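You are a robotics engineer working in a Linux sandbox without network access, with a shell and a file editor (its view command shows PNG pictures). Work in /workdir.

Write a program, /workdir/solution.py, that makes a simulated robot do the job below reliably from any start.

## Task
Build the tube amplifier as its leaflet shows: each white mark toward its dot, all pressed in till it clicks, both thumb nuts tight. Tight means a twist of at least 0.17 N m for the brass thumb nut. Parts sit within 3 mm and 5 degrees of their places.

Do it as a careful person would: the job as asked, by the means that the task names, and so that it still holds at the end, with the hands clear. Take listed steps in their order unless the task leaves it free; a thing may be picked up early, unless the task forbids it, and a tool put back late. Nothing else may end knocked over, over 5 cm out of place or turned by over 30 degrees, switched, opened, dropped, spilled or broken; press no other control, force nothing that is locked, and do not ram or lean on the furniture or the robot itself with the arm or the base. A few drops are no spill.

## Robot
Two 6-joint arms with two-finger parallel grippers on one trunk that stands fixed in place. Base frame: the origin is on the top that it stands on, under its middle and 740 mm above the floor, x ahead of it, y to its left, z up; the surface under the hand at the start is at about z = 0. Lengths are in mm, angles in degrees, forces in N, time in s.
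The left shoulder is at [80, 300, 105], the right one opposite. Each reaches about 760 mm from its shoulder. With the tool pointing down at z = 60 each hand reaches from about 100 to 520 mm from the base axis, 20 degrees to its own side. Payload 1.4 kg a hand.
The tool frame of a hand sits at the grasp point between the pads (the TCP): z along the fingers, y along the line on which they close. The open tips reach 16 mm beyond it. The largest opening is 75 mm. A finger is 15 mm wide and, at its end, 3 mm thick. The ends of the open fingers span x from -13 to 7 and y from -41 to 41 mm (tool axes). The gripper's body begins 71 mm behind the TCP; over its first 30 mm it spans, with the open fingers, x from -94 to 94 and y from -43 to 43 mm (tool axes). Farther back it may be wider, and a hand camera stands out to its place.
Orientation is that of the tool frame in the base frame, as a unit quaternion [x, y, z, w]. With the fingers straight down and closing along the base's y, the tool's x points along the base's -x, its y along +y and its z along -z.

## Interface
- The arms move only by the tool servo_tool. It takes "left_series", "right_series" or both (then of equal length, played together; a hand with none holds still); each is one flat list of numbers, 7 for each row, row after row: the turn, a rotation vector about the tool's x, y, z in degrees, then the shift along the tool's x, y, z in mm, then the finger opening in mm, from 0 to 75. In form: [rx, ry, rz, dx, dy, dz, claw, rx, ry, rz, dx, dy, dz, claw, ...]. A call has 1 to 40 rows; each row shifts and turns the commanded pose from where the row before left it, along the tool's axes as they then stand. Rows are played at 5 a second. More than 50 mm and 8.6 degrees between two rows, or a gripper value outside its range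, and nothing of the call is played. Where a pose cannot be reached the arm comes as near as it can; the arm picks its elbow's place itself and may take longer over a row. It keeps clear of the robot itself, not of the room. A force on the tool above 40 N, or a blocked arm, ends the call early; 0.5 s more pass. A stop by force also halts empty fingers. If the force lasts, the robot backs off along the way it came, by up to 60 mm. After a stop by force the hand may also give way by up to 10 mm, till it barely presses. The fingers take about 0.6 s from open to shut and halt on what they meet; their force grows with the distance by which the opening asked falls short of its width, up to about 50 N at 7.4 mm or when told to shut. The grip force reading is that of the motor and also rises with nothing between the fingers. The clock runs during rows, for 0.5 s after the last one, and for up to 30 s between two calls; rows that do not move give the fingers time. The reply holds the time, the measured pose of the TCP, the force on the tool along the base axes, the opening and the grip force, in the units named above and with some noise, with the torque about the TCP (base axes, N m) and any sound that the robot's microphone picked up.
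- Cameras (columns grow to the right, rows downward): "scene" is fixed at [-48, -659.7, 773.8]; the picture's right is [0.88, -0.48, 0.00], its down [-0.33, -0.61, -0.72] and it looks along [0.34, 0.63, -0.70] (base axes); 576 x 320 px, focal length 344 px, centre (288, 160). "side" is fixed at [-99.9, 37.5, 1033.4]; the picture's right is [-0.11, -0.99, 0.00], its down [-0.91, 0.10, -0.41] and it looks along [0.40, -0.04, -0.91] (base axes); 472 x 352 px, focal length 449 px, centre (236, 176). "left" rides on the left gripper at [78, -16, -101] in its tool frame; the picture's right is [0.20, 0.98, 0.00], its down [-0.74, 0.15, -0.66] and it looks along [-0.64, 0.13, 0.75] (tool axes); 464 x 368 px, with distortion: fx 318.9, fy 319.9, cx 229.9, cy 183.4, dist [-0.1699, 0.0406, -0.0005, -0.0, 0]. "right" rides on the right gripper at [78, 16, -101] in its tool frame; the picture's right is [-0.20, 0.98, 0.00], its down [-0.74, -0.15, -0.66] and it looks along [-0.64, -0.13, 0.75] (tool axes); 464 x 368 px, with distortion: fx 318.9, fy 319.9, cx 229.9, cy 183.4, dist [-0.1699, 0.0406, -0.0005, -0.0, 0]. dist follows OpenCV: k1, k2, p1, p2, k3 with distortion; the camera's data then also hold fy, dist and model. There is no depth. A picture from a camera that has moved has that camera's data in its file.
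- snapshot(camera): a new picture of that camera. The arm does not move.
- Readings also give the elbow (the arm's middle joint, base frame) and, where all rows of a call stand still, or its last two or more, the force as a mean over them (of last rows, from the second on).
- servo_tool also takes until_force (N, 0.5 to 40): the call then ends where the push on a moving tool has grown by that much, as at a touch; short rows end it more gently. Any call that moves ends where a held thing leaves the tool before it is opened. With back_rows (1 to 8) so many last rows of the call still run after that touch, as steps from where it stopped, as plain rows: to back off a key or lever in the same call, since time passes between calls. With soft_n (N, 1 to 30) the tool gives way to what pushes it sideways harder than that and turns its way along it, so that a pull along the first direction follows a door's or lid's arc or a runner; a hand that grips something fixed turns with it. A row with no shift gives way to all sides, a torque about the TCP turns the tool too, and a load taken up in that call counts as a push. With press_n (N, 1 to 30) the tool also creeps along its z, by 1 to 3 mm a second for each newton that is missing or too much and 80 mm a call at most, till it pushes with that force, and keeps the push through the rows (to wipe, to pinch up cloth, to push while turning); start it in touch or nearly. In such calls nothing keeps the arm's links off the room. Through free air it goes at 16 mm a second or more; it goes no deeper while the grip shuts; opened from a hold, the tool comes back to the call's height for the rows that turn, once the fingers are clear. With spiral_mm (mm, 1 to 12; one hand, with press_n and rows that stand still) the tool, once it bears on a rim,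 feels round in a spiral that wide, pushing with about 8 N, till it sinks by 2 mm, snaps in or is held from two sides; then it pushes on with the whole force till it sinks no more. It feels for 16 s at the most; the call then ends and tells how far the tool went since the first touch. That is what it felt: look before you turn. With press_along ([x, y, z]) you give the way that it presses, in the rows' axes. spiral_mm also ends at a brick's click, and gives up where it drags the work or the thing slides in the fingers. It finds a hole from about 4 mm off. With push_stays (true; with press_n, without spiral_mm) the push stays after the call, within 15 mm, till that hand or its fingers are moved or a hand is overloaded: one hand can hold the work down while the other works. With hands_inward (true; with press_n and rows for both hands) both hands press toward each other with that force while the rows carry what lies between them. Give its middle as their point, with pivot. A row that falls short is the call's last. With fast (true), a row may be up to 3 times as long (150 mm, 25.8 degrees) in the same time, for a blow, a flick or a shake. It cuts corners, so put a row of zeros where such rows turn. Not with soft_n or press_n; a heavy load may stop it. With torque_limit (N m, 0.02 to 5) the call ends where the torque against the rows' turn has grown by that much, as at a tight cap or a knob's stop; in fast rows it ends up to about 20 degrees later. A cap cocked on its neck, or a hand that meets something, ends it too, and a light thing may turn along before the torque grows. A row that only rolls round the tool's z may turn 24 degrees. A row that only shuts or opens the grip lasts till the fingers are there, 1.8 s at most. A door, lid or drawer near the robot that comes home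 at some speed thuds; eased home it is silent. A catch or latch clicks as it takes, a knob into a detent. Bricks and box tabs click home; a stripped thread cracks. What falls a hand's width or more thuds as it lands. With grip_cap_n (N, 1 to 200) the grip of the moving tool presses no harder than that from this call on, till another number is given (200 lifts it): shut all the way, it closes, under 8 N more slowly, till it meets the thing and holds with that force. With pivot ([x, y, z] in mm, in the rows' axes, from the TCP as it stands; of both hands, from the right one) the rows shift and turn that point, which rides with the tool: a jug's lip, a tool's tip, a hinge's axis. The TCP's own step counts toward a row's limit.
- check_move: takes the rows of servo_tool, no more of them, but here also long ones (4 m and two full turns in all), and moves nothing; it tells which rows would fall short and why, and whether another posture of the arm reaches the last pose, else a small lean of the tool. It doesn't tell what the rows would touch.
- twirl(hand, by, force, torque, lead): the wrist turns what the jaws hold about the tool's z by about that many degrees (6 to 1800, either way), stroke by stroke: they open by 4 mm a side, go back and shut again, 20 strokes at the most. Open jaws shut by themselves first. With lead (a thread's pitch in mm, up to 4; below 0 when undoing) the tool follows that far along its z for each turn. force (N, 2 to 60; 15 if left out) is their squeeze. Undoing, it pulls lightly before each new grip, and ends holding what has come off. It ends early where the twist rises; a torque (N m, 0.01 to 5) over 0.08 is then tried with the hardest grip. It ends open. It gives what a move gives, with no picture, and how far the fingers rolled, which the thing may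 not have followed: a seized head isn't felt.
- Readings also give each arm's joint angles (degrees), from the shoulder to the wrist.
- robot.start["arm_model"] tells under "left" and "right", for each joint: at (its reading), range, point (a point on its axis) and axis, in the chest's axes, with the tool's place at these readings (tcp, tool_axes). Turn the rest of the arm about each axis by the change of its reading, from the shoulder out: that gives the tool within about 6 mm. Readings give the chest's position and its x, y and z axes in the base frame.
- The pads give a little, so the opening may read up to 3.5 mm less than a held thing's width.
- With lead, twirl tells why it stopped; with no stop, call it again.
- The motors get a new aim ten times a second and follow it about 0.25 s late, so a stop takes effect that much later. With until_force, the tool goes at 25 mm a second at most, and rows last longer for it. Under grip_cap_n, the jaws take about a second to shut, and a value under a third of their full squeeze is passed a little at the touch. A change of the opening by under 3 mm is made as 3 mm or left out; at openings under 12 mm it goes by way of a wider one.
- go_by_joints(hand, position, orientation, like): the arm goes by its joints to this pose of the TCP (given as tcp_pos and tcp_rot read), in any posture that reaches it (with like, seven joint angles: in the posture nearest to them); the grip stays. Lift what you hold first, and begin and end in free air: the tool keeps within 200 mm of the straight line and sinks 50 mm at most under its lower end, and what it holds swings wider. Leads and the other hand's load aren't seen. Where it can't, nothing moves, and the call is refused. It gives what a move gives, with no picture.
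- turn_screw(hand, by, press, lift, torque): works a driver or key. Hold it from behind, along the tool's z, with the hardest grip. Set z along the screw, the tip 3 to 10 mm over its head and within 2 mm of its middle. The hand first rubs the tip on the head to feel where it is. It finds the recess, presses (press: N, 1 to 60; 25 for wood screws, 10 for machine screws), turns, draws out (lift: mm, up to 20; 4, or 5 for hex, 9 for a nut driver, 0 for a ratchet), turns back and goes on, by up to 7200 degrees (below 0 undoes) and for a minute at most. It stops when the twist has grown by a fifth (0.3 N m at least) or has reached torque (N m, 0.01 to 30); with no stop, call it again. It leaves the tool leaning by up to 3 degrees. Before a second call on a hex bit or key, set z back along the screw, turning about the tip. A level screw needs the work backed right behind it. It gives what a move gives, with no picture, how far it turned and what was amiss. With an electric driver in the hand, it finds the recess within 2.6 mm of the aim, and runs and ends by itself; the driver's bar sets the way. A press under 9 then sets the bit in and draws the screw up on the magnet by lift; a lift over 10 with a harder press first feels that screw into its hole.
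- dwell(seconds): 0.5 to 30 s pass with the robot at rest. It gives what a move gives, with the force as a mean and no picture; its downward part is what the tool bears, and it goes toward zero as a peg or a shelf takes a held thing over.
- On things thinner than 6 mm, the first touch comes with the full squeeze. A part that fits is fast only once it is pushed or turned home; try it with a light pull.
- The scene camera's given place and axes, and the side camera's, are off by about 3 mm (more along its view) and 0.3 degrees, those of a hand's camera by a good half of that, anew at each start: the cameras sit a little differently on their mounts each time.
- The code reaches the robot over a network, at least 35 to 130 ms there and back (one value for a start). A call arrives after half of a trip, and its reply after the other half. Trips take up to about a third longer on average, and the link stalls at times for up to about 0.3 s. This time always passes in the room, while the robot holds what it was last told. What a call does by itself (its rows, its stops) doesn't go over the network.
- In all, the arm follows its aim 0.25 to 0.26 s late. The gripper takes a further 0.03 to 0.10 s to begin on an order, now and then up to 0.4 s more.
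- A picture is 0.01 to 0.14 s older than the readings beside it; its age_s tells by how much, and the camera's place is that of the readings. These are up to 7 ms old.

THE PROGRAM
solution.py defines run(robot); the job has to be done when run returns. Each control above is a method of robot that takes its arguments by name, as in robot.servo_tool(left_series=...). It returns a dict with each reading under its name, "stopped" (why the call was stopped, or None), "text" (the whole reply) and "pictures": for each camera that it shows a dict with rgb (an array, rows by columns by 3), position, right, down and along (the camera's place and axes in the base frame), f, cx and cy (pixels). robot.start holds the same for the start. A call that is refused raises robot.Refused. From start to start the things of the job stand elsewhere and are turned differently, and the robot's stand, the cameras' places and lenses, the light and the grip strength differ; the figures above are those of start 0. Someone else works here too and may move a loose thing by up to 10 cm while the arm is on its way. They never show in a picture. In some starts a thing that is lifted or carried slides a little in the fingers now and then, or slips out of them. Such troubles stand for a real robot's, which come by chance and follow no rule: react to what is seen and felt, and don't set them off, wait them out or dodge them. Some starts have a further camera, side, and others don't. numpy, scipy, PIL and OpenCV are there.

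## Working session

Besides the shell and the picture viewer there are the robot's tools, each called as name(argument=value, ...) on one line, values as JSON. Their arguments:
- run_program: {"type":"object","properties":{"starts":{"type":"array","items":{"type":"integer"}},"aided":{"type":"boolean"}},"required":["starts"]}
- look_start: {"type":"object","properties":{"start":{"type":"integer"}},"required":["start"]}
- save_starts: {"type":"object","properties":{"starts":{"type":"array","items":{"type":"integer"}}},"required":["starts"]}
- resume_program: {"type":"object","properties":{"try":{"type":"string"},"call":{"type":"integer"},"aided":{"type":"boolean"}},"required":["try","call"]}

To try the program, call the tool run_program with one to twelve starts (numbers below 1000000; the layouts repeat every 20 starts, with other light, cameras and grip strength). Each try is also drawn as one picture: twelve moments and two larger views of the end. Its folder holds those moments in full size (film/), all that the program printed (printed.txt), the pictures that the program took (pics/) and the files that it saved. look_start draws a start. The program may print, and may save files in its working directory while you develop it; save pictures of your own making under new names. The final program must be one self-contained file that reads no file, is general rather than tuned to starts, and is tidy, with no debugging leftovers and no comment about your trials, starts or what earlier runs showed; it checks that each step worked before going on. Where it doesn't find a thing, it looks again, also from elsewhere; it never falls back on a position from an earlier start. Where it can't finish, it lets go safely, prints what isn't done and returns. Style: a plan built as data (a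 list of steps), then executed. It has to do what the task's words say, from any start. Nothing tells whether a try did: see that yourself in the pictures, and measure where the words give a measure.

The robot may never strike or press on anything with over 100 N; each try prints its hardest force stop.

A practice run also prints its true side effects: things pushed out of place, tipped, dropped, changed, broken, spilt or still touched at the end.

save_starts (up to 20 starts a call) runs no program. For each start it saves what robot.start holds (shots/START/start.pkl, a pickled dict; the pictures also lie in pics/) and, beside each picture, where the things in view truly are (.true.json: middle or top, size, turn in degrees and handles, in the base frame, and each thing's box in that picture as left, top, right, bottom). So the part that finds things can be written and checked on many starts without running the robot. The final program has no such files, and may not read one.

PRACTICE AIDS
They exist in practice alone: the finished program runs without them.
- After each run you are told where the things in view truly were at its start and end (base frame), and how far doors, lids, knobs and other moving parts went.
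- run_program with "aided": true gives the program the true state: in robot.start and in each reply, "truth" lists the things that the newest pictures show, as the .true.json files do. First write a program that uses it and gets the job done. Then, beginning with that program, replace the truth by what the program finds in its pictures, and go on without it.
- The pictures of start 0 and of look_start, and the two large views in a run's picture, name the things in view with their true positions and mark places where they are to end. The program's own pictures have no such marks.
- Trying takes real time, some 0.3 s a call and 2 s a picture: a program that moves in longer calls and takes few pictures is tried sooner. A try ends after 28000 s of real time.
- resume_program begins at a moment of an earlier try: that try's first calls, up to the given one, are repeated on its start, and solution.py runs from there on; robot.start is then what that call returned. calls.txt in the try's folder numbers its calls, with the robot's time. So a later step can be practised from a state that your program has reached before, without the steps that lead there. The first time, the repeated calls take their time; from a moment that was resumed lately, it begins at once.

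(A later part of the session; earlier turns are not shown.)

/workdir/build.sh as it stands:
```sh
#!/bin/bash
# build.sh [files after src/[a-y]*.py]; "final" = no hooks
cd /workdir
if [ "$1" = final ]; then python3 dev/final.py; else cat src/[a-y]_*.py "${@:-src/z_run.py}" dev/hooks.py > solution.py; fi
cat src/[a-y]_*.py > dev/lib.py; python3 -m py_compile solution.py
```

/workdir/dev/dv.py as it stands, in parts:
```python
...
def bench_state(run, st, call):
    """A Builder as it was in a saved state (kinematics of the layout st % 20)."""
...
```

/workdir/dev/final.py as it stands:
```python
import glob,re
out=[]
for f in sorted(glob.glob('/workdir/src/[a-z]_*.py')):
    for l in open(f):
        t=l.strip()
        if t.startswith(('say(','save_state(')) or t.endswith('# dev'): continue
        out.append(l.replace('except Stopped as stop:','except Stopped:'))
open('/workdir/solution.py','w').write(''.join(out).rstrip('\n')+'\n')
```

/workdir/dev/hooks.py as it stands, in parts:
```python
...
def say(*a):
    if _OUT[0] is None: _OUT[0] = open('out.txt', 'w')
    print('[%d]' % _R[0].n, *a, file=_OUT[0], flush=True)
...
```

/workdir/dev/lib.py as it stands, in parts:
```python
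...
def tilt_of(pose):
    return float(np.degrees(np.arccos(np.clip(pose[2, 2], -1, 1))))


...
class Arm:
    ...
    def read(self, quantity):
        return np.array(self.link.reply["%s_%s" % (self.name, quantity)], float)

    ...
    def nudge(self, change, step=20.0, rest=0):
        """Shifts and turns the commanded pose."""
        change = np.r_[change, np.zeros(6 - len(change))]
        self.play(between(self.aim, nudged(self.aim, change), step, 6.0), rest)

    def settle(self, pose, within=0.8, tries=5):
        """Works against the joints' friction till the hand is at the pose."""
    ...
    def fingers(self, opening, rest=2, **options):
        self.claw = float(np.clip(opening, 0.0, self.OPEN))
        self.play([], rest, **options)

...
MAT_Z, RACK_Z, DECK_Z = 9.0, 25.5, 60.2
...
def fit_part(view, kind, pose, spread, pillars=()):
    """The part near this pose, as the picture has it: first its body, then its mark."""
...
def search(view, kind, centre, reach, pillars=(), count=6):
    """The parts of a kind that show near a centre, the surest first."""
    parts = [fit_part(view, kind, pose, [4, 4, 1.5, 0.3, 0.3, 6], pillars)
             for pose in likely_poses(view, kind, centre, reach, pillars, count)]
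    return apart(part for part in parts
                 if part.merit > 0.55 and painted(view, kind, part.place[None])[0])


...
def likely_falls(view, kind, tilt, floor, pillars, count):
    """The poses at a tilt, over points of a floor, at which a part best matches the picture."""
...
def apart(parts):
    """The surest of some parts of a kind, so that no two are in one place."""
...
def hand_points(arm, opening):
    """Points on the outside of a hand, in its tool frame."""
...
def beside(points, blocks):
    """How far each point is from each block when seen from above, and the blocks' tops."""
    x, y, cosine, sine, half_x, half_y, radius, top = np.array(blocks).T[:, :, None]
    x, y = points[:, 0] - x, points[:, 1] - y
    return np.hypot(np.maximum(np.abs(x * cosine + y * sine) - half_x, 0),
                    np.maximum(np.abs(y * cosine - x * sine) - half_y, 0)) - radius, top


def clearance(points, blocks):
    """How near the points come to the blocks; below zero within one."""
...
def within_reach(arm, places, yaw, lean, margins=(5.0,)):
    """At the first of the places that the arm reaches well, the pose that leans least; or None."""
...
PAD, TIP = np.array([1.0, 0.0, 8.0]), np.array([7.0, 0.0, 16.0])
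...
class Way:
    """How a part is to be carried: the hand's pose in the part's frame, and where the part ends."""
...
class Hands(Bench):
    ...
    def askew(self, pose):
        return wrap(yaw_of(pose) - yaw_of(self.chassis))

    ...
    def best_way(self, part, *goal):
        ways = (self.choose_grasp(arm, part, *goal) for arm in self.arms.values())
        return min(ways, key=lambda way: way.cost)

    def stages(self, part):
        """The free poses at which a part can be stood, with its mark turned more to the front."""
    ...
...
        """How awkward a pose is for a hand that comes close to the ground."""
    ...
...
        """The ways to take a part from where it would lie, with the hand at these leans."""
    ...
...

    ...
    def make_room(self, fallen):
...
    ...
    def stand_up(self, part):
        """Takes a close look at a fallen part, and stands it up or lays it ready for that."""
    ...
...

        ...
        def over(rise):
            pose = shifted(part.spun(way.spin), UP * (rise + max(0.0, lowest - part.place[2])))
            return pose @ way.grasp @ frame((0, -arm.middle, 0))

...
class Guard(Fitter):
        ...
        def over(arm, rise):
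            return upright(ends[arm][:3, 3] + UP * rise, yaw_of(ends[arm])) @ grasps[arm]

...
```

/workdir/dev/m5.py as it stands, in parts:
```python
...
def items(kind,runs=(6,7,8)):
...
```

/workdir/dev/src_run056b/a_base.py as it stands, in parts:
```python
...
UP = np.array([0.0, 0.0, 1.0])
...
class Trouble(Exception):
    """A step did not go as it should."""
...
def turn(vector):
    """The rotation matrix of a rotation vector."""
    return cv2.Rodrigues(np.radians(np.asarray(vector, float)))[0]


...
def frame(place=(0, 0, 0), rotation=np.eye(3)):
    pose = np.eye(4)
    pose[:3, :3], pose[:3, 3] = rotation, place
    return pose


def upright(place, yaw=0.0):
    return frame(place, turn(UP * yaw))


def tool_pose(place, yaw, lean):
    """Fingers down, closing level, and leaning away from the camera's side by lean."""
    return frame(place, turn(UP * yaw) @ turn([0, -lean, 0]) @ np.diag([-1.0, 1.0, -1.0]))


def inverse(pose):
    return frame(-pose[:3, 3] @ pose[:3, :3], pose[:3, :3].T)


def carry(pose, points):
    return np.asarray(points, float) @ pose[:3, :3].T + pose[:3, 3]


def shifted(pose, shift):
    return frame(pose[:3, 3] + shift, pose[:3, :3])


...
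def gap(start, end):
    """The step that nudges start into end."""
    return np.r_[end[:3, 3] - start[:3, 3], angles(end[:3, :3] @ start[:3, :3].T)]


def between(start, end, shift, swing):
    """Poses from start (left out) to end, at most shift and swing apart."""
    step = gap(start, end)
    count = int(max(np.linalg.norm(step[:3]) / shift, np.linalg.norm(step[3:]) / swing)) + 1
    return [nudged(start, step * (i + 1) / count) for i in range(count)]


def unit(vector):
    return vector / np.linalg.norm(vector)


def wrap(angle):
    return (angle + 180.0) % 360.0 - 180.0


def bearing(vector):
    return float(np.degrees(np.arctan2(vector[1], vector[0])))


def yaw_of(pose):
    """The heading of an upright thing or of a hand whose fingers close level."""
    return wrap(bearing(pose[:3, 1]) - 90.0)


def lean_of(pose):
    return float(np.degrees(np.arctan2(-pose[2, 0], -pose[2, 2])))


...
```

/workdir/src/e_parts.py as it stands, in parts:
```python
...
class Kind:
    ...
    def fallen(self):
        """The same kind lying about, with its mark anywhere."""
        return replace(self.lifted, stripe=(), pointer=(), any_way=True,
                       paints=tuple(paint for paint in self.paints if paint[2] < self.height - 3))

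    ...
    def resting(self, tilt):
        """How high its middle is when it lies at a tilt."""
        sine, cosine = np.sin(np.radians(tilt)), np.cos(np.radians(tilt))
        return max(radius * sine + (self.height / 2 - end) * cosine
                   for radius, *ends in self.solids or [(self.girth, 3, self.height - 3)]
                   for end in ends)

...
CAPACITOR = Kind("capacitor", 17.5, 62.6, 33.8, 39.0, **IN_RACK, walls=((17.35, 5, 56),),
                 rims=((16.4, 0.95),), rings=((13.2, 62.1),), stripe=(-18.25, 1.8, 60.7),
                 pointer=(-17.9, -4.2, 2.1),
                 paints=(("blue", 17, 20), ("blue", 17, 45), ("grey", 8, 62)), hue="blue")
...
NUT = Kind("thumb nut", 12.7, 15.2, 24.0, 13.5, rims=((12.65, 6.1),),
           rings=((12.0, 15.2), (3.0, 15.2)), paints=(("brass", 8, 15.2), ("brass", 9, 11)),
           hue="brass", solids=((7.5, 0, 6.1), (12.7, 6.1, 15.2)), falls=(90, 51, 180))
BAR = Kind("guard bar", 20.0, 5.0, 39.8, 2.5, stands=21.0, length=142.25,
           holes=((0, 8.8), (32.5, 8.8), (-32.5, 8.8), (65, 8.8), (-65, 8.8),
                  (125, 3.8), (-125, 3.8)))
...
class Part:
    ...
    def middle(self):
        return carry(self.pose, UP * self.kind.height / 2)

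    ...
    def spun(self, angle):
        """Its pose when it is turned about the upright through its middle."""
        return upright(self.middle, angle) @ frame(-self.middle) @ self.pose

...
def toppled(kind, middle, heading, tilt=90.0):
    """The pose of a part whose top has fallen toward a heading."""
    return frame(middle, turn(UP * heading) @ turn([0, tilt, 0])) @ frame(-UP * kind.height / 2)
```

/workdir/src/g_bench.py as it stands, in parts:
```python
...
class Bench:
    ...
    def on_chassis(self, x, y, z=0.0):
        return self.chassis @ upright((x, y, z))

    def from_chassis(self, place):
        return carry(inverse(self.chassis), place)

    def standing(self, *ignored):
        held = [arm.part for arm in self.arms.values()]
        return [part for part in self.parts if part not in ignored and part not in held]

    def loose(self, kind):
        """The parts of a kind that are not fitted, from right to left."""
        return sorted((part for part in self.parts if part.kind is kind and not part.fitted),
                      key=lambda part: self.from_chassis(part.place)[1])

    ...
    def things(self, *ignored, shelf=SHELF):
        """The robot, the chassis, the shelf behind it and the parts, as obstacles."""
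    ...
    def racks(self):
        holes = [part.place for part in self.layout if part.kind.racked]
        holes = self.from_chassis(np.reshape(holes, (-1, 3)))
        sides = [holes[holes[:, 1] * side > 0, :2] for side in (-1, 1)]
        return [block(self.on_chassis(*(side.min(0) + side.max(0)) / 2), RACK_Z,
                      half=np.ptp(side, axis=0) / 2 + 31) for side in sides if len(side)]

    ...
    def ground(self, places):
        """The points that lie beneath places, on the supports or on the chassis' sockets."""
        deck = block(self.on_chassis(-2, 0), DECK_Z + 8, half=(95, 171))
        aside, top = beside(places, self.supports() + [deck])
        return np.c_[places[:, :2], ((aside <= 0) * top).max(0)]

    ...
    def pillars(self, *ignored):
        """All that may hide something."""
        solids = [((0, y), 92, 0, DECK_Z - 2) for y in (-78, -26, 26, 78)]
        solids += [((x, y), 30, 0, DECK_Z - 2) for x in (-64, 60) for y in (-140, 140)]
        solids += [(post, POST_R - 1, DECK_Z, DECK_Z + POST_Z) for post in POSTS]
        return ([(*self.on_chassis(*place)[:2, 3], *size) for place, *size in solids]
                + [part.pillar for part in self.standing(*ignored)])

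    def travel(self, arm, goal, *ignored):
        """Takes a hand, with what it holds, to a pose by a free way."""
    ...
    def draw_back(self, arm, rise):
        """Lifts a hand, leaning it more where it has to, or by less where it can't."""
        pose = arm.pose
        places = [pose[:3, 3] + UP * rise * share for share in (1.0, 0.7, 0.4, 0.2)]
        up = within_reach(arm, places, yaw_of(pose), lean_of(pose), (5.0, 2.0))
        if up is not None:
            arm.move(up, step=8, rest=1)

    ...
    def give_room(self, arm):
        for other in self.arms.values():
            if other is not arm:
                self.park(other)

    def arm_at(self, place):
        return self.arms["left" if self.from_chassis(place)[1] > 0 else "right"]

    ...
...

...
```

View /workdir/v/a.png

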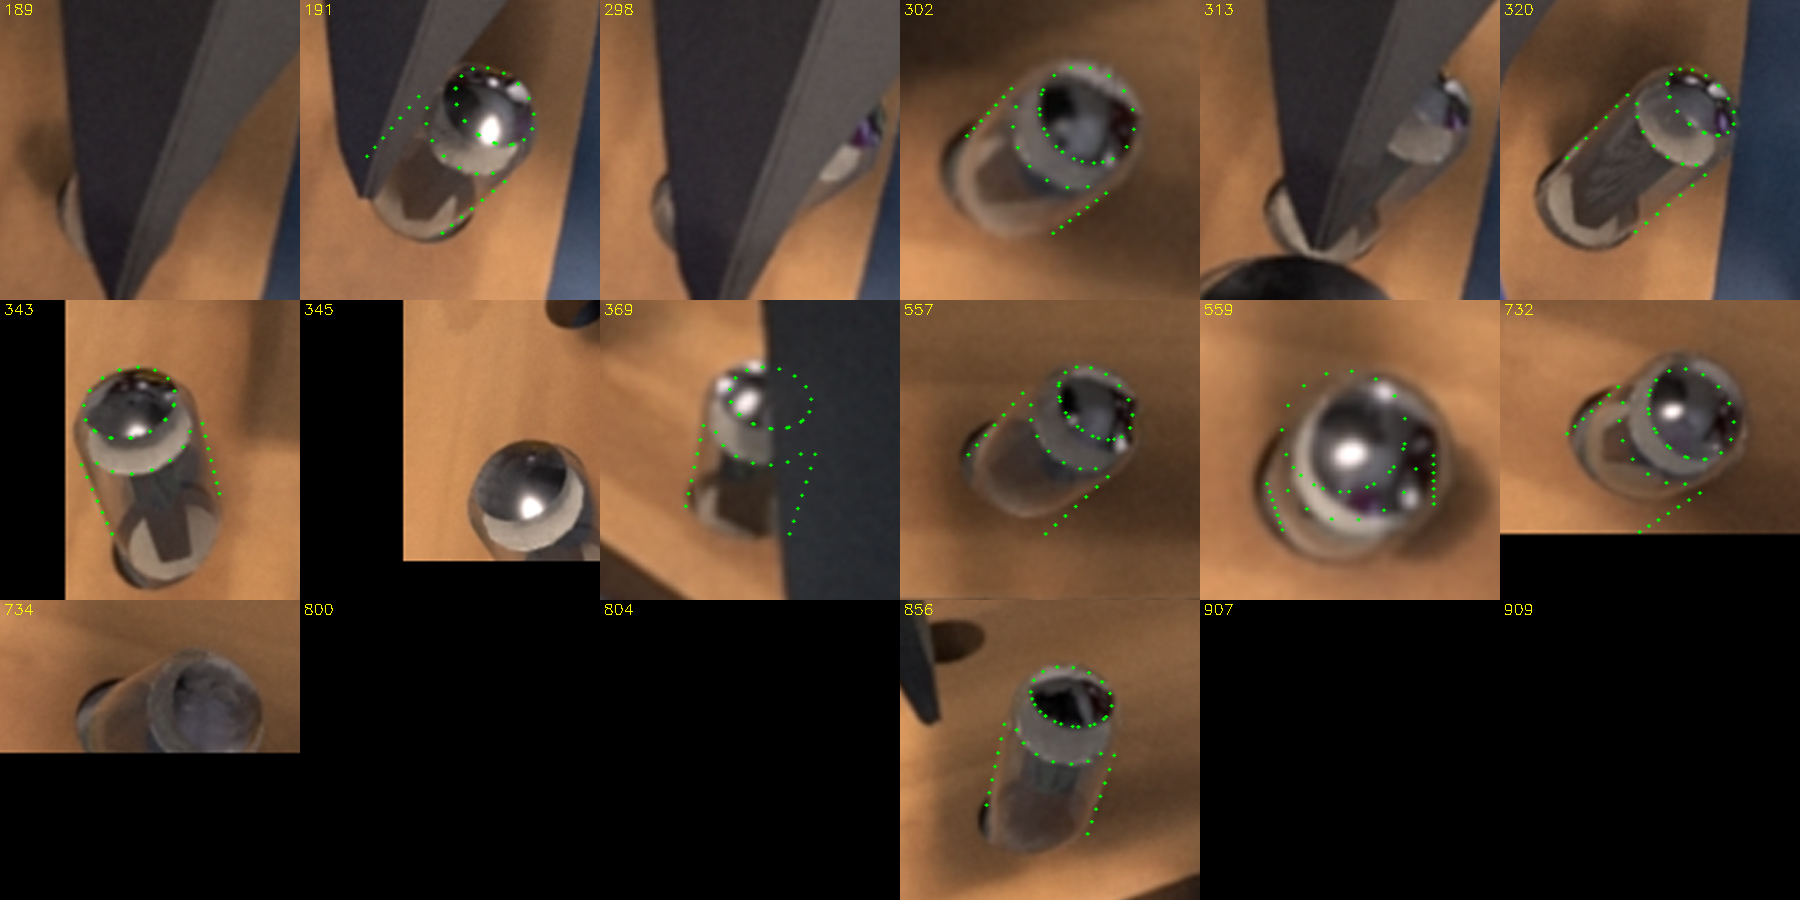

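```bash
cd /workdir; ./p <<'E'
cut('e_search','def search_leaning(','def likely_falls(','''def search_leaning(view, kind, hole, pillars):
    """The part that shows leaning in a wide hole, stood up where it is to be held; as a list."""
    pivot = UP * kind.depth / 2
    poses = (frame(hole + pivot, turn(UP * heading) @ turn([0, 15, 0])) @ frame(-pivot)
             for heading in range(0, 360, 20))
    fits = (fit_part(view, kind, pose, [2, 2, 1, 2, 2, 6], pillars) for pose in poses)
    return apart(replace(fit, pose=upright(carry(fit.pose, UP * kind.grip) - UP * kind.grip))
                 for fit in fits if fit.merit > 0.62)


''')
sub('g_bench','''    def standing_in(self, views, kind, level, near, spread):''','''    def leaning_in(self, view, kind, centre, reach, pillars):
        """The parts of a kind that show leaning in the rack's holes near a centre."""
        holes = [part.place for part in self.layout if part.kind is kind and kind.sunk]
        return [part for hole in holes if np.linalg.norm(hole - centre) < reach + 6
                for part in search_leaning(view, kind, hole, pillars)]

    def standing_in(self, views, kind, level, near, spread):''')
sub('g_bench','''            reach = 240 if near is None else 130
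            found = search(view, kind, np.r_[centre[:2], level], reach, self.pillars())
''','''            where = (kind, np.r_[centre[:2], level], 240 if near is None else 130, self.pillars())
            found = search(view, *where)
            if level == kind.stands:
                found = apart(found + self.leaning_in(view, *where))
''')
sub('h_hands','''                 or search(view, part.kind.plain, part.place, min(6, reach), pillars, 4))
''','''                 or search(view, part.kind.plain, part.place, min(6, reach), pillars, 4)
                 or self.leaning_in(view, part.kind, part.place, reach, pillars))
''')
sub('h_hands','''                    and not search(view, other.kind.plain, other.place, 6, pillars, 4)):
''','''                    and not search(view, other.kind.plain, other.place, 6, pillars, 4)
                    and not self.leaning_in(view, other.kind, other.place, 6, pillars)):
''')

# the opening and the approach
sub('h_hands','''        arm.claw, high = min(arm.OPEN, kind.width + 24), over(part.overhang + 25)
        places = [high[:3, 3] - turn(UP * yaw_of(high))[:, 0] * back for back in (30, 15, 0)]
        before = within_reach(arm, places, yaw_of(high), lean_of(high), (5.0, 2.5))
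        self.attempted = over(0)
        self.travel(arm, over(35) if before is None else before)
''','''        self.attempted, arm.claw = over(0), self.gape(arm, part, over(0))
        self.travel(arm, self.threshold(arm, part, over(part.overhang + 25), over(20)))
''')
sub('h_hands','''    def pick(self, way):''','''    def gape(self, arm, part, pose):
        """How wide a hand at a pose has room to open round a part."""
        blocks = self.things(part) + self.racks()
        openings = [part.kind.width + spare for spare in (24, 20, 16)]
        return max(openings, key=lambda opening: round(
            min(5.0, clearance(carry(pose, hand_points(arm, opening)), blocks))))

    def threshold(self, arm, part, high, low):
        """A pose before and above a part that shows it well, with a free way down from there."""
        blocks, points = self.things(part), hand_points(arm, arm.claw)
        least = min(5.0, clearance(carry(low, points), blocks)) - 0.5
        for margin, back in itertools.product((5.0, 2.5), (30, 15, 0)):
            place = high[:3, 3] - turn(UP * yaw_of(high))[:, 0] * back
            pose = within_reach(arm, [place], yaw_of(high), lean_of(high), (margin,))
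            if pose is not None and all(clearance(carry(step, points), blocks) > least
                                        for step in [pose, *between(pose, low, 6.0, 3.0)]):
                return pose
        return shifted(low, UP * 15)

    def pick(self, way):''')

# cramp takes an opening
sub('h_hands','''    def cramp(self, arm, pose, kind, blocks):''','''    def cramp(self, arm, pose, opening, blocks):''')
sub('h_hands','''        opening = kind.width + 16
        points = hand_points(arm, opening)
        sag''','''        points = hand_points(arm, opening)
        sag''')
sub('h_hands','''    def fallen_grasps(self, part, pose, leans):
        """The ways to take a part from where it would lie, with the hand at these leans."""
        kind, blocks, ways = part.kind, self.things(part), []
''','''    def fallen_grasps(self, part, pose, leans, *ignored):
        """The ways to take a part from where it would lie, with the hand at these leans."""
        kind, blocks, ways = part.kind, self.things(part, *ignored), []
''')
sub('h_hands','cost = self.cramp(arm, pose @ grasp, kind, blocks) + abs(along) / 2','cost = self.cramp(arm, pose @ grasp, kind.width + 16, blocks) + abs(along) / 2')
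sub('h_hands','''            blocks = self.things(way.part)
            for cost, goal in goals:''','''            opening, blocks = way.part.kind.width + 16, self.things(way.part)
            for cost, goal in goals:''')
sub('h_hands','cost += self.cramp(way.arm, goal @ way.grasp, way.part.kind, blocks)','cost += self.cramp(way.arm, goal @ way.grasp, opening, blocks)')
cut('h_hands','    def way_up(self, part):','        if part.overturned:','''    def takes(self, part, *ignored):
        """The ways to take a fallen part square, and those to pinch a squat one askew."""
        leans = range(-38, 47, 4)
        return (self.fallen_grasps(part, part.pose, leans, *ignored),
                [replace(way, spin=spin) for spin in range(30, 180, 30) if part.kind.solids
                 for way in self.fallen_grasps(part, part.spun(spin), leans, *ignored)])

    def way_up(self, part):
        """The way to stand a fallen part up; or else to lay it so that there is one.

        A squat part is let go of before it has quite come round, and tips the rest of the way.
        Where it can't be held square, it is pinched askew and laid in the open.
        """
        kind, (square, askew) = part.kind, self.takes(part)
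''')
cut('h_hands','    def make_room(self, fallen):','    def stand_up(','''    def make_room(self, fallen):
        """The way to take a loose part elsewhere that keeps the hands from a fallen one."""
        def distance(pose):
            return np.linalg.norm(pose[:2, 3] - fallen.middle[:2])

        near = sorted((part for part in self.standing() if distance(part.pose) < 130
                       and not (part.fitted or part.lying or part.kind is BAR)),
                      key=lambda part: distance(part.pose))
        alone = [part for part in near if any(self.takes(fallen, part))]
        for part in alone + near * any(self.takes(fallen, *near)):
            ways = (self.best_way(part, stage, 30)
                    for stage in self.stages(part) if distance(stage) > 130)
            way = next((way for way in ways if way.arm), None)
            if way is not None:
                return way
        return None

    def pushes(self, part):
        """The level shifts that get a fallen part away from what is round it, the best first."""
        hull = carry(part.pose, part.kind.hull())
        walls = [wall for wall in self.things(part) + self.racks() if wall[-1] > part.middle[2] - 5]

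        def room(shift):
            return beside(hull + shift, walls)[0].min()

        def free(shift):
            drop = np.diff(self.ground(part.middle + np.array([shift, 0 * shift]))[:, 2])[0]
            return (drop < RACK_Z - MAT_Z + 1 and room(shift) > min(now, 10.0) + 8
                    and all(room(share * shift) > min(now, 5.0) - 2 for share in (0.2, 0.4, 0.7)))

        now = room(0.0)
        shifts = (turn(UP * heading)[:, 0] * PUSH for heading in range(0, 360, 15))
        return sorted(filter(free, shifts), key=room, reverse=True)

    def way_out(self, part, shift):
        """The way to push a fallen part by a shift with the tips of the shut fingers."""
        kind, blocks, best = part.kind, self.things(part), Way(np.inf)
        for arm, yaw, lean, depth in itertools.product(
                self.arms.values(), range(-90, 91, 15), range(6, 47, 10),
                (kind.girth, 0.7 * kind.girth, 6.0)):
            pose = tool_pose([*part.middle[:2], part.top - depth], yaw_of(self.chassis) + yaw, lean)
            pose = pose @ frame(-TIP - (0, arm.middle, 0))
            starts = (shifted(pose, -unit(shift) * back) for back in np.arange(kind.girth, 70, 2))
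            start = next((start for start in starts if clearance(
                carry(start, hand_points(arm, 0)), [part.block]) > 2), None)
            if start is not None:
                cost = 2 * (kind.girth - depth) + np.linalg.norm(gap(start, pose)[:3]) / 2
                for share in (0, 1, 0.5):
                    if cost < best.cost:
                        cost += self.cramp(arm, shifted(start, share * shift), 0, blocks) / 3
                if cost < best.cost:
                    best = Way(cost, arm, part, inverse(part.pose) @ start, shifted(part.pose, shift))
        return best

    def push_out(self, part):
        """Pushes a fallen part out of a corner in which the fingers do not get round it."""
        ways = (self.way_out(part, shift) for shift in self.pushes(part))
        way = next((way for way in ways if way.arm), None)
        if way is None:
            raise Trouble("there is no way to hold the fallen %s" % part.kind.name)
        arm, start, end = way.arm, part.pose @ way.grasp, way.goal @ way.grasp
        say('NOTE push', part.kind.name, arm.name, round(way.cost, 1), part.middle, start[:3, 3], end[:3, 3], round(yaw_of(start)), round(lean_of(start)))
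        self.give_room(arm)
        self.attempted, arm.claw = start, PUSHING
        self.travel(arm, shifted(start, UP * 30))
        arm.settle(shifted(start, UP * 12), 1.2, 3)
        for pose in [start, *between(start, end, 12.0, 6.0)]:
            arm.nudge(gap(arm.pose, pose) * [1, 1, 0.8, 0.6, 0.6, 0.6], step=3)
            say('  pushed', gap(pose, arm.pose), arm.read('contact_force'))
            if np.linalg.norm(gap(arm.pose, pose)[:3]) > 9:
                raise Trouble("the fallen %s does not give way" % part.kind.name)
        part.pose = way.goal
        self.draw_back(arm, 35)

''')
sub('h_hands','''        way = self.way_up(part) or self.make_room(part)
''','''        way = self.way_up(part) or self.make_room(part)
        if way is None:
            self.push_out(part)
            return
''')
sub('h_hands','arm.claw = start, PUSHING','arm.claw = start, 0.0')
sub('h_hands','''# Places in the chassis' frame where a part may be set down''','''# How far a finger goes to push a fallen part out of a corner.
PUSH = 45.0
# Places in the chassis' frame where a part may be set down''')
E
./build.sh; grep -n "def between" -A12 src/a_base.py; grep -n "def unit" -A4 src/a_base.py; ./p <<'E'
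B=bench_state(55,273,717)
part=max(B.loose(NUT),key=lambda p:B.from_chassis(p.place)[0])
for dx,dy,hd,tl in ((-54,-208,25,90),(-52,-208,0,90),(-57,-190,90,90),(-57,-250,0,180),(-57,-208,0,180),(-57,-208,200,51),(-113,-50,0,180),(-107,50,0,90),(0,-186,90,90)):
    c=B.on_chassis(dx,dy)[:3,3]; c[2]=9+NUT.resting(tl)
    part.pose=toppled(NUT,c,yaw_of(B.chassis)+hd,tl)
    t=time.time(); w=B.way_up(part); t1=time.time(); m=None if w else B.make_room(part); t2=time.time()
    P=B.pushes(part); o=next((o for o in (B.way_out(part,s) for s in P) if o.arm),None)
    print((dx,dy,hd,tl),'up',bool(w),'room',bool(m),'pushes',[round(wrap(bearing(s)-yaw_of(B.chassis))) for s in P],o and (o.arm.name,round(o.cost,1),'dir',round(bearing(o.goal[:3,3]-part.place)),'tip',carry(part.pose@o.grasp,TIP)-part.middle,'yaw',round(B.askew(part.pose@o.grasp)),'lean',round(lean_of(part.pose@o.grasp))),round(t1-t,1),round(t2-t1,1),round(time.time()-t2,1))
E
```

```text
82:def between(start, end, shift, swing):
83-    """Poses from start (left out) to end, at most shift and swing apart."""
84-    step = gap(start, end)
85-    count = int(max(np.linalg.norm(step[:3]) / shift, np.linalg.norm(step[3:]) / swing)) + 1
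86-    return [nudged(start, step * (i + 1) / count) for i in range(count)]
87-
88-
89-def unit(vector):
90-    return vector / np.linalg.norm(vector)
91-
92-
93-def wrap(angle):
94-    return (angle + 180.0) % 360.0 - 180.0
89:def unit(vector):
90-    return vector / np.linalg.norm(vector)
91-
92-
93-def wrap(angle):
(-54, -208, 25, 90) up False room False pushes [-149, -164, -134, -179, -119, 166, -104] ('right', np.float64(23.3), 'dir', -150, 'tip', array([22.77, 13.56,  0.  ]), 'yaw', 60, 'lean', 36) 0.4 0.8 0.9
(-52, -208, 0, 90) up False room False pushes [-149, -164, -134, -179, -119, 166, -104] ('right', np.float64(27.2), 'dir', -150, 'tip', array([22.73, 13.47,  3.81]), 'yaw', 75, 'lean', 46) 0.4 0.9 1.0
(-57, -190, 90, 90) up False room False pushes [-149, -134, -164, -119, -104, -179] ('right', np.float64(36.9), 'dir', -165, 'tip', array([19.58,  5.37,  6.7 ]), 'yaw', 90, 'lean', 46) 1.4 2.7 4.5
(-57, -250, 0, 180) up True room False pushes [-149, -164, 136, -134, -179, 151, 166, 121, -119, 106, -104] ('right', np.float64(16.2), 'dir', 105, 'tip', array([  4.73, -16.14,  -5.1 ]), 'yaw', -90, 'lean', 6) 32.5 0.0 2.9
(-57, -208, 0, 180) up False room False pushes [-134, -149, -164, -179, -119, 166, -104] ('right', np.float64(32.4), 'dir', -120, 'tip', array([ 9.96, 18.04,  1.6 ]), 'yaw', 75, 'lean', 46) 0.4 0.7 2.3
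(-57, -208, 200, 51) up False room False pushes [-149, -134, -164, -179, -119, 166, -104] ('right', np.float64(23.3), 'dir', -150, 'tip', array([22.77, 13.56,  1.95]), 'yaw', 60, 'lean', 36) 0.4 0.7 0.8
(-113, -50, 0, 180) up True room False pushes [166, 151, 136, -179, 121, -164, 106] None 32.7 0.0 17.3
(-107, 50, 0, 90) up False room False pushes [-164, -149, -179, -134, 166, -119, 151, -104] None 5.8 5.9 19.2
(0, -186, 90, 90) up False room False pushes [] None 0.5 0.5 0.0
```

```bash
cd /workdir; ./p <<'E'
cut('h_hands','    def way_out(self, part, shift):','    def push_out(','''    def way_out(self, part, shift):
        """The way to push a fallen part by a shift with the tips of the shut fingers."""
        kind, blocks, best = part.kind, self.things(part), Way(np.inf)
        rises = [(*rack[:-2], 6.0, RACK_Z) for rack in self.racks()]
        for arm, yaw, lean, depth in itertools.product(
                self.arms.values(), range(-90, 91, 15), range(6, 47, 10),
                (kind.girth, 0.7 * kind.girth, 6.0)):
            pose = tool_pose([*part.middle[:2], part.top - depth], yaw_of(self.chassis) + yaw, lean)
            pose = pose @ frame(-TIP - (0, arm.middle, 0))
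            points = carry(pose, hand_points(arm, 0))
            back = next((back for back in np.arange(kind.girth, 70, 2)
                         if clearance(points - unit(shift) * back, [part.block]) > 2), np.inf)
            start, cost = -unit(shift) * min(back, 70), 2 * (kind.girth - depth) + back / 2
            for share in (0, 1, 0.5):
                if cost < best.cost:
                    cost += self.cramp(arm, shifted(pose, start + share * shift), 0, blocks) / 3
            if cost < best.cost and all(clearance(points + step, blocks + rises) > 1.5
                                        for step in np.linspace(start, start + shift, 10)):
                best = Way(cost, arm, part, inverse(part.pose) @ shifted(pose, start),
                           shifted(part.pose, shift))
        return best

''')
E
./build.sh; cat > dev/t_push.py <<'E'
B=bench_state(55,273,717)
part=max(B.loose(NUT),key=lambda p:B.from_chassis(p.place)[0])
def show(tag,part):
    t=time.time(); w=any(B.takes(part)); m=None if w else B.make_room(part); t2=time.time()
    P=B.pushes(part); o=None if w else next((o for o in (B.way_out(part,s) for s in P) if o.arm),None)
    print(part.kind.name,tag,'take',bool(w),'room',m and m.part.kind.name,'pushes',len(P),o and (o.arm.name,round(o.cost,1),'dir',round(bearing(o.goal[:3,3]-part.place)),'tip',carry(part.pose@o.grasp,TIP)-part.middle,'yaw',round(B.askew(part.pose@o.grasp)),'lean',round(lean_of(part.pose@o.grasp))),round(t2-t,1),round(time.time()-t2,1),flush=True)
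def put(part,dx,dy,hd,tl):
    c=B.ground(B.on_chassis(dx,dy)[None,:3,3])[0]+UP*part.kind.resting(tl)
    part.pose=toppled(part.kind,c,yaw_of(B.chassis)+hd,tl); show((dx,dy,hd,tl),part)
for a in ((-54,-208,25,90),(-52,-208,0,90),(-57,-190,90,90),(-57,-208,0,180),(-57,-208,200,51),(-52,-260,0,90),(-57,-230,90,90),(-75,-187,0,90),(-75,-187,0,180)): put(part,*a)
B=bench_state(55,273,134)
part=B.loose(CAPACITOR)[0]
for a in ((39,-273,125,90),(25,-340,90,90),(25,-340,0,90),(-62,-340,90,90),(-62,-265,90,90),(113,-340,90,90),(80,-340,0,90),(-120,-300,45,90),(25,-190,0,90)): put(part,*a)
E
./p < dev/t_push.py
```

```text
thumb nut (-54, -208, 25, 90) take False room None pushes 7 ('right', np.float64(29.8), 'dir', -150, 'tip', array([17.64, 10.65,  6.7 ]), 'yaw', 45, 'lean', 36) 1.2 1.0
thumb nut (-52, -208, 0, 90) take False room None pushes 7 ('right', np.float64(29.8), 'dir', -150, 'tip', array([17.64, 10.65,  6.7 ]), 'yaw', 45, 'lean', 36) 1.2 1.0
thumb nut (-57, -190, 90, 90) take False room None pushes 6 ('right', np.float64(36.9), 'dir', -165, 'tip', array([19.58,  5.37,  6.7 ]), 'yaw', 90, 'lean', 46) 4.0 4.1
thumb nut (-57, -208, 0, 180) take False room None pushes 7 None 1.1 3.9
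thumb nut (-57, -208, 200, 51) take False room None pushes 7 ('right', np.float64(29.4), 'dir', -150, 'tip', array([16.59,  9.45,  8.65]), 'yaw', -75, 'lean', 6) 1.1 1.0
thumb nut (-52, -260, 0, 90) take True room None pushes 11 None 0.3 0.0
thumb nut (-57, -230, 90, 90) take True room None pushes 10 None 0.4 0.0
thumb nut (-75, -187, 0, 90) take True room None pushes 9 None 3.0 0.0
thumb nut (-75, -187, 0, 180) take True room None pushes 7 None 1.1 0.0
capacitor (39, -273, 125, 90) take False room power tube pushes 3 ('right', np.float64(54.9), 'dir', -75, 'tip', array([-11.55,  42.1 ,  11.5 ]), 'yaw', 75, 'lean', 46) 5.1 5.1
capacitor (25, -340, 90, 90) take True room None pushes 16 None 0.9 0.0
capacitor (25, -340, 0, 90) take True room None pushes 14 None 0.4 0.0
capacitor (-62, -340, 90, 90) take False room None pushes 0 None 0.4 0.0
capacitor (-62, -265, 90, 90) take False room None pushes 0 None 0.5 0.0
capacitor (113, -340, 90, 90) take False room None pushes 0 None 0.2 0.0
capacitor (80, -340, 0, 90) take True room None pushes 8 None 0.4 0.0
capacitor (-120, -300, 45, 90) take False room shield pushes 8 ('right', np.float64(36.9), 'dir', 105, 'tip', array([  7.42, -26.57,   5.25]), 'yaw', -90, 'lean', 6) 7.9 10.9
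capacitor (25, -190, 0, 90) take False room None pushes 0 None 0.2 0.0
```

```bash
cd /workdir; ./p <<'E'
cut('h_hands','    def make_room(self, fallen):','    def way_out(','''    def neighbours(self, fallen, reach):
        """The loose parts that stand near a fallen one, the nearest first."""
        def distance(part):
            return np.linalg.norm((part.place - fallen.middle)[:2])

        return sorted((part for part in self.standing() if distance(part) < reach
                       and not (part.fitted or part.lying or part.kind is BAR)), key=distance)

    def blockers(self, fallen):
        """The neighbours without which a hand would get round a fallen part."""
        near = self.neighbours(fallen, 130)
        alone = [part for part in near if any(self.takes(fallen, part))]
        return alone + near * any(self.takes(fallen, *near))

    def make_room(self, fallen, parts):
        """The way to take one of these parts away from a fallen one; or None."""
        ways = (self.best_way(part, stage, 30) for part in parts for stage in self.stages(part)
                if np.linalg.norm(stage[:2, 3] - fallen.middle[:2]) > 130)
        return next((way for way in ways if way.arm), None)

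    def pushes(self, part):
        """Shifts toward places where a hand could take a fallen part, from the nearest one on."""
        kind, tilt, hull = part.kind, tilt_of(part.pose), carry(part.pose, part.kind.hull())
        walls = [wall for wall in self.things(part) + self.racks() if wall[-1] > part.middle[2] - 5]
        loose = [other for other in self.standing() if not other.fitted]
        shifts = {heading: turn(UP * (yaw_of(self.chassis) + heading))[:, 0] * PUSH
                  for heading in range(0, 360, 15)}

        def room(shift):
            return beside(hull + shift, walls)[0].min()

        for count in range(1, 5):
            shifts = {heading: shift for heading, shift in shifts.items() if all(
                room(share * shift) > min(room(0.0), 5.0) - 2 for share in np.arange(0, count, 0.2))}
            for heading in sorted(shifts, key=lambda heading: -room(count * shifts[heading])):
                middle = self.ground(part.middle[None] + count * shifts[heading])[0]
                there = Part(kind, toppled(kind, middle + UP * kind.resting(tilt), part.heading, tilt))
                if -28 < there.top - part.top < 5 and any(self.takes(there, *loose)):
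                    yield shifts.pop(heading)

''')
cut('h_hands','    def push_out(self, part):','        arm, start, end =','''    def push_out(self, part):
        """Pushes a fallen part on its way out of a corner. Tells whether there is such a way."""
        ways = (self.way_out(part, shift) for shift in self.pushes(part))
        way = next((way for way in ways if way.arm), None)
        if way is None:
            return False
''')
sub('h_hands','''        part.pose = way.goal
        self.draw_back(arm, 35)
''','''        part.pose = way.goal
        self.draw_back(arm, 35)
        return True
''')
sub('h_hands','''        way = self.way_up(part) or self.make_room(part)
        if way is None:
            self.push_out(part)
            return
''','''        way = self.way_up(part) or self.make_room(part, self.blockers(part))
        if way is None and self.push_out(part):
            return
        way = way or self.make_room(part, self.neighbours(part, 90))
        if way is None:
            raise Trouble("there is no way to hold the fallen %s" % kind.name)
''')
sub('h_hands','''"""Takes a close look at a fallen part, and stands it up or lays it ready for that."""''','''"""Takes a close look at a fallen part, and stands it up or gets it ready for that."""''')
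E
./build.sh; sed -i 's/m=None if w else B.make_room(part)/m=None if w else B.make_room(part,B.blockers(part))/; s/P=B.pushes(part); o=None if w/P=[] if w else list(B.pushes(part)); o=None if w/' dev/t_push.py
sed -i 's/(-52,-260,0,90),(-57,-230,90,90),(-75,-187,0,90),(-75,-187,0,180))/(-107,50,0,90),(-110,-120,90,90),(-108,-140,180,90))/; s/(25,-340,90,90),(25,-340,0,90),(-62,-340,90,90),(-62,-265,90,90),(113,-340,90,90),(80,-340,0,90),(-120,-300,45,90),(25,-190,0,90))/(-62,-260,90,90),(113,-340,90,90),(-120,-300,45,90),(25,-199,0,90),(-115,-60,90,90))/' dev/t_push.py
time ./p < dev/t_push.py
```

```text
thumb nut (-54, -208, 25, 90) take False room None pushes 12 ('right', np.float64(29.5), 'dir', -151, 'tip', array([17.9 , 10.19,  6.7 ]), 'yaw', 45, 'lean', 36) 1.2 51.3
thumb nut (-52, -208, 0, 90) take False room None pushes 12 ('right', np.float64(29.7), 'dir', -151, 'tip', array([17.9 , 10.19,  6.7 ]), 'yaw', 45, 'lean', 36) 1.2 50.9
thumb nut (-57, -190, 90, 90) take False room None pushes 10 ('right', np.float64(36.2), 'dir', -166, 'tip', array([19.71,  4.86,  6.7 ]), 'yaw', 90, 'lean', 46) 4.1 54.9
thumb nut (-57, -208, 0, 180) take False room None pushes 11 ('right', np.float64(35.0), 'dir', -91, 'tip', array([ 0.13, 20.81,  1.6 ]), 'yaw', 75, 'lean', 46) 1.2 27.3
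thumb nut (-57, -208, 200, 51) take False room None pushes 10 ('right', np.float64(30.2), 'dir', -136, 'tip', array([15.4 , 14.36,  8.65]), 'yaw', -75, 'lean', 6) 1.1 31.4
thumb nut (-107, 50, 0, 90) take False room None pushes 12 None 12.7 146.0
thumb nut (-110, -120, 90, 90) take True room None pushes 0 None 5.7 0.0
thumb nut (-108, -140, 180, 90) take False room None pushes 14 None 12.3 126.8
capacitor (39, -273, 125, 90) take False room power tube pushes 6 ('right', np.float64(54.6), 'dir', -76, 'tip', array([-10.48,  42.38,  11.5 ]), 'yaw', 75, 'lean', 46) 5.4 8.6
capacitor (-62, -260, 90, 90) take False room None pushes 1 ('right', np.float64(29.2), 'dir', -76, 'tip', array([-9.63, 40.63, -0.  ]), 'yaw', -15, 'lean', 46) 0.5 2.9
Still running in the background as job /tmp/bash_jobs.1000/075fec8ec1f4 (pid 20163).
```

```bash
cat /tmp/bash_jobs.1000/075fec8ec1f4/stdout | tail -6; cat /tmp/bash_jobs.1000/075fec8ec1f4/stderr; cat /tmp/bash_jobs.1000/075fec8ec1f4/rc
```

```text
capacitor (39, -273, 125, 90) take False room power tube pushes 6 ('right', np.float64(54.6), 'dir', -76, 'tip', array([-10.48,  42.38,  11.5 ]), 'yaw', 75, 'lean', 46) 5.4 8.6
capacitor (-62, -260, 90, 90) take False room None pushes 1 ('right', np.float64(29.2), 'dir', -76, 'tip', array([-9.63, 40.63, -0.  ]), 'yaw', -15, 'lean', 46) 0.5 2.9
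capacitor (113, -340, 90, 90) take False room None pushes 4 None 0.2 47.1
capacitor (-120, -300, 45, 90) take False room shield pushes 13 ('right', np.float64(31.7), 'dir', 104, 'tip', array([  7.64, -32.35,   0.  ]), 'yaw', 45, 'lean', 46) 7.9 19.6
capacitor (25, -199, 0, 90) take False room None pushes 2 None 1.8 11.0
capacitor (-115, -60, 90, 90) take False room None pushes 1 ('right', np.float64(32.0), 'dir', -91, 'tip', array([ 1.06, 41.79, -0.  ]), 'yaw', 0, 'lean', 46) 2.7 13.6

real	10m50.132s
user	10m32.640s
sys	0m16.711s
0
```

```bash
cd /workdir; ./p <<'E'
cut('h_hands','    def way_out(self, part, shift):','    def push_out(','''    def way_out(self, part, shift):
        """The way to push a fallen part by a shift with the tips of the shut fingers."""
        kind, arm, best = part.kind, self.arm_at(part.middle), Way(np.inf)
        blocks, ahead = self.things(part), unit(shift)
        edges = [(*rack[:-2], 6.0, RACK_Z) for rack in self.racks()]
        for depth, aside, yaw, lean in itertools.product(
                (kind.girth, 0.7 * kind.girth, 6.0), (0, 4, -4), range(-90, 91, 15), (6, 26, 36, 46)):
            tip = np.r_[part.middle[:2], part.top - depth] + aside * np.cross(UP, ahead)
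            pose = tool_pose(tip, yaw_of(self.chassis) + yaw, lean) @ frame(-TIP - (0, arm.middle, 0))
            points = carry(pose, hand_points(arm, 0))
            back = next((back for back in np.arange(kind.girth, 70, 2)
                         if clearance(points - back * ahead, [part.block]) > 2), 70)
            steps = np.linspace(0 * shift, shift, 10) - back * ahead
            cost = 2 * (kind.girth - depth) + 2 * abs(aside) + back / 2
            if (back < 70 and cost < best.cost
                    and all(clearance(points + step, blocks + edges) > 1.5 for step in steps)):
                cost += max(self.cramp(arm, shifted(pose, step), 0, blocks) for step in steps[::9])
                grasp = inverse(part.pose) @ shifted(pose, steps[0])
                best = min(best, Way(cost, arm, part, grasp, shifted(part.pose, shift)),
                           key=lambda way: way.cost)
        return best

''')
sub('h_hands','for shift in self.pushes(part))','for shift in itertools.islice(self.pushes(part), 8))')
E
./build.sh; sed -i 's/P=\[\] if w else list(B.pushes(part)); o=None if w else next((o for o in (B.way_out(part,s) for s in P) if o.arm),None)/P=[]; o=None if w else next((o for o in (B.way_out(part,s) for s in itertools.islice(B.pushes(part),8)) if o.arm),None)/' dev/t_push.py;  time timeout 500 ./p < dev/t_push.py
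```

```text
thumb nut (-54, -208, 25, 90) take False room None pushes 0 ('right', np.float64(30.3), 'dir', -151, 'tip', array([17.9 , 10.19,  6.7 ]), 'yaw', 45, 'lean', 46) 1.2 4.4
thumb nut (-52, -208, 0, 90) take False room None pushes 0 ('right', np.float64(30.2), 'dir', -151, 'tip', array([17.9 , 10.19,  6.7 ]), 'yaw', 45, 'lean', 46) 1.2 4.2
thumb nut (-57, -190, 90, 90) take False room None pushes 0 ('right', np.float64(40.4), 'dir', -166, 'tip', array([18.71,  0.5 ,  6.7 ]), 'yaw', 90, 'lean', 46) 3.7 16.3
thumb nut (-57, -208, 0, 180) take False room None pushes 0 ('right', np.float64(49.3), 'dir', -106, 'tip', array([ 1.62, 21.  ,  1.6 ]), 'yaw', 90, 'lean', 46) 1.0 11.5
thumb nut (-57, -208, 200, 51) take False room None pushes 0 ('right', np.float64(30.6), 'dir', -136, 'tip', array([14.65, 14.48,  8.65]), 'yaw', 60, 'lean', 46) 1.1 2.7
thumb nut (-107, 50, 0, 90) take False room None pushes 0 None 11.5 57.1
thumb nut (-110, -120, 90, 90) take True room None pushes 0 None 5.1 0.0
thumb nut (-108, -140, 180, 90) take False room None pushes 0 None 11.1 47.5
capacitor (39, -273, 125, 90) take False room power tube pushes 0 ('right', np.float64(68.1), 'dir', -61, 'tip', array([-24.08,  36.51,  11.5 ]), 'yaw', -45, 'lean', 6) 5.0 1.7
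capacitor (-62, -260, 90, 90) take False room None pushes 0 ('right', np.float64(30.4), 'dir', -76, 'tip', array([-11.8 ,  48.34,   0.  ]), 'yaw', 45, 'lean', 36) 0.5 2.7
capacitor (113, -340, 90, 90) take False room None pushes 0 None 0.2 41.8
capacitor (-120, -300, 45, 90) take False room shield pushes 0 ('right', np.float64(56.2), 'dir', -151, 'tip', array([30.73, 21.44, 11.5 ]), 'yaw', 90, 'lean', 6) 7.3 5.1
capacitor (25, -199, 0, 90) take False room None pushes 0 None 1.6 8.9
capacitor (-115, -60, 90, 90) take False room None pushes 0 ('right', np.float64(32.1), 'dir', -91, 'tip', array([ 1.06, 41.79, -0.  ]), 'yaw', 0, 'lean', 46) 2.4 11.2
real	4m28.259s
user	4m19.400s
sys	0m9.035s
```

```bash
cd /workdir; ./p <<'E'
sub('h_hands','''        for depth, aside, yaw, lean in itertools.product(
                (kind.girth, 0.7 * kind.girth, 6.0), (0, 4, -4), range(-90, 91, 15), (6, 26, 36, 46)):
            tip = np.r_[part.middle[:2], part.top - depth] + aside * np.cross(UP, ahead)
            pose = tool_pose(tip, yaw_of(self.chassis) + yaw, lean) @ frame(-TIP - (0, arm.middle, 0))
''','''        for depth, yaw, lean in itertools.product(
                (kind.girth, 0.7 * kind.girth, 6.0), range(-90, 91, 15), range(6, 47, 10)):
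            pose = tool_pose([*part.middle[:2], part.top - depth], yaw_of(self.chassis) + yaw, lean)
            pose = pose @ frame(-TIP - (0, arm.middle, 0))
''')
sub('h_hands',' + 2 * abs(aside) + back / 2',' + back / 2')
E
tail -3 runs/056_start309/calls.txt; sed -n 640,680p runs/056_start309/calls.txt | tr '\n' ';'; echo; sed -n 125,150p runs/056_start304/calls.txt | tr '\n' ';'; tail -30 dev/hooks.py; cat dev/resume.txt
```

```text
739 1203.7 s servo_tool
740 1203.8 s snapshot
741 1210.8 s servo_tool
640 961.7 s servo_tool;641 962.5 s servo_tool;642 963.3 s servo_tool;643 964.1 s servo_tool;644 964.9 s servo_tool;645 965.7 s servo_tool;646 966.5 s servo_tool;647 967.3 s servo_tool;648 967.4 s snapshot;649 967.5 s snapshot;650 969.2 s servo_tool;651 970.8 s servo_tool;652 970.9 s snapshot;653 971.0 s snapshot;654 978.2 s servo_tool;655 986.8 s servo_tool;656 986.9 s snapshot;657 988.6 s servo_tool;658 988.7 s snapshot;659 990.2 s servo_tool;660 991.1 s servo_tool;661 992.7 s servo_tool;662 994.1 s servo_tool;663 994.2 s snapshot;664 997.7 s servo_tool;665 1000.2 s servo_tool;666 1000.2 s snapshot;667 1003.7 s servo_tool;668 1003.8 s snapshot;669 1010.6 s servo_tool;670 1010.7 s snapshot;671 1014.0 s servo_tool;672 1014.1 s snapshot;673 1019.1 s servo_tool;674 1019.1 s snapshot;675 1026.9 s servo_tool;676 1027.0 s snapshot;677 1030.3 s servo_tool;678 1030.4 s snapshot;679 1035.4 s servo_tool;680 1035.5 s snapshot;
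125 219.9 s servo_tool;126 221.1 s servo_tool;127 222.2 s servo_tool;128 223.6 s servo_tool;129 225.0 s servo_tool;130 226.7 s servo_tool;131 233.6 s servo_tool;132 233.6 s snapshot;133 236.1 s servo_tool;134 236.1 s snapshot;135 237.9 s servo_tool;136 238.6 s servo_tool;137 239.4 s servo_tool;138 240.9 s servo_tool;139 242.7 s servo_tool;140 242.8 s snapshot;141 247.5 s servo_tool;142 249.8 s servo_tool;143 249.8 s snapshot;144 253.9 s servo_tool;145 253.9 s snapshot;146 265.5 s servo_tool;147 265.6 s snapshot;148 268.9 s servo_tool;149 268.9 s snapshot;150 273.3 s servo_tool;        if kind in _KS and kind.name not in _DONE and _sys._getframe(1).f_code.co_name == 'approach':
            _DONE.add(kind.name); poses = [arm.pose]
            for p in route(arm, goal, hand_and_load(arm), s.blocks()): poses += between(poses[-1], p, 10, 5)
            k = int(_rng.uniform(0.02, 0.9) * len(poses)) + 1
            arm.move(*poses[1:k + 1], rest=1); say('NOTE dropped', kind.name, (arm.pose @ arm.hold)[:3, 3])
            arm.fingers(kind.width + 10, 6); arm.fingers(0, 3); arm.move(*poses[k:], rest=1); return
        return _travel(s, arm, goal, *a)
    Bench.travel = _travel2
    PLAN = [p for p in PLAN if not p.slot or p.slot.kind not in (BAR, NUT)]
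    _su = Hands.stand_up
    def _su2(s, part):
        def tr(): return [(t['name'][:8], t['centre'], t['tilt']) for t in _R[0].truth or [] if np.linalg.norm(np.array(t['centre']) - part.middle) < 30]
        _su(s, part); [a.look() for a in s.arms.values() if not a.parked]; say('NOTE stood', part.middle, round(tilt_of(part.pose)), tr())
    Hands.stand_up = _su2
if _ST // 100 == 58 and PLAN:      # wrong first guesses for the shields
    _W = [((2, 0), (1, 1), (0, 2)), ((2, 2), (1, 2), (0, 0)), ((0, 0), (1, 1), (2, 2))][_ST % 3]
    _i = next(i for i, p in enumerate(PLAN) if p.slot and p.slot.kind is SHIELD)
    PLAN[_i:_i + 3] = [fitting(Builder.fit, SHIELD, COLLARS[i], FLANGE_Z, 12.1, over=36, mate=m) for i, m in _W]
if _ST // 100 == 59 and PLAN:      # put parts close to an arm's foot
    def _displace(kind, side, place):
        def act(b):
            part = b.loose(kind)[-1 if side > 0 else 0]
            if kind is SHIELD: part = [p for p in b.loose(kind) if p.rank == (2 if side > 0 else 0)][0]
            old = part.pose; way = b.best_way(part, upright((*place, MAT_Z), yaw_of(old) - 40 * side * kind.marked * -1), 30, -30)
            if not way.arm: return say('NOTE cannot displace', kind.name, place)
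            b.pick(way); b.set_down(way.arm, way.goal); b.park(way.arm); say('NOTE displaced', kind.name, part.place); part.pose = old
        return Step('displace', act)
    _P = [(178, 300), (176, 320), (170, 345), (170, 258)]; _k = (_ST % 20 - 9) + 2 * (_ST % 100 // 20)
    for _name, _st in (('fit the left shield', _displace(SHIELD, 1, _P[_k % 4])), ('fit the left knob', _displace(KNOB, 1, _P[(_k + 1) % 4])), ('fit the right thumb nut', _displace(NUT, -1, (184, -290 - 8 * _k)))):
        PLAN.insert([p.name for p in PLAN].index(_name), _st)
032_start0 803
```

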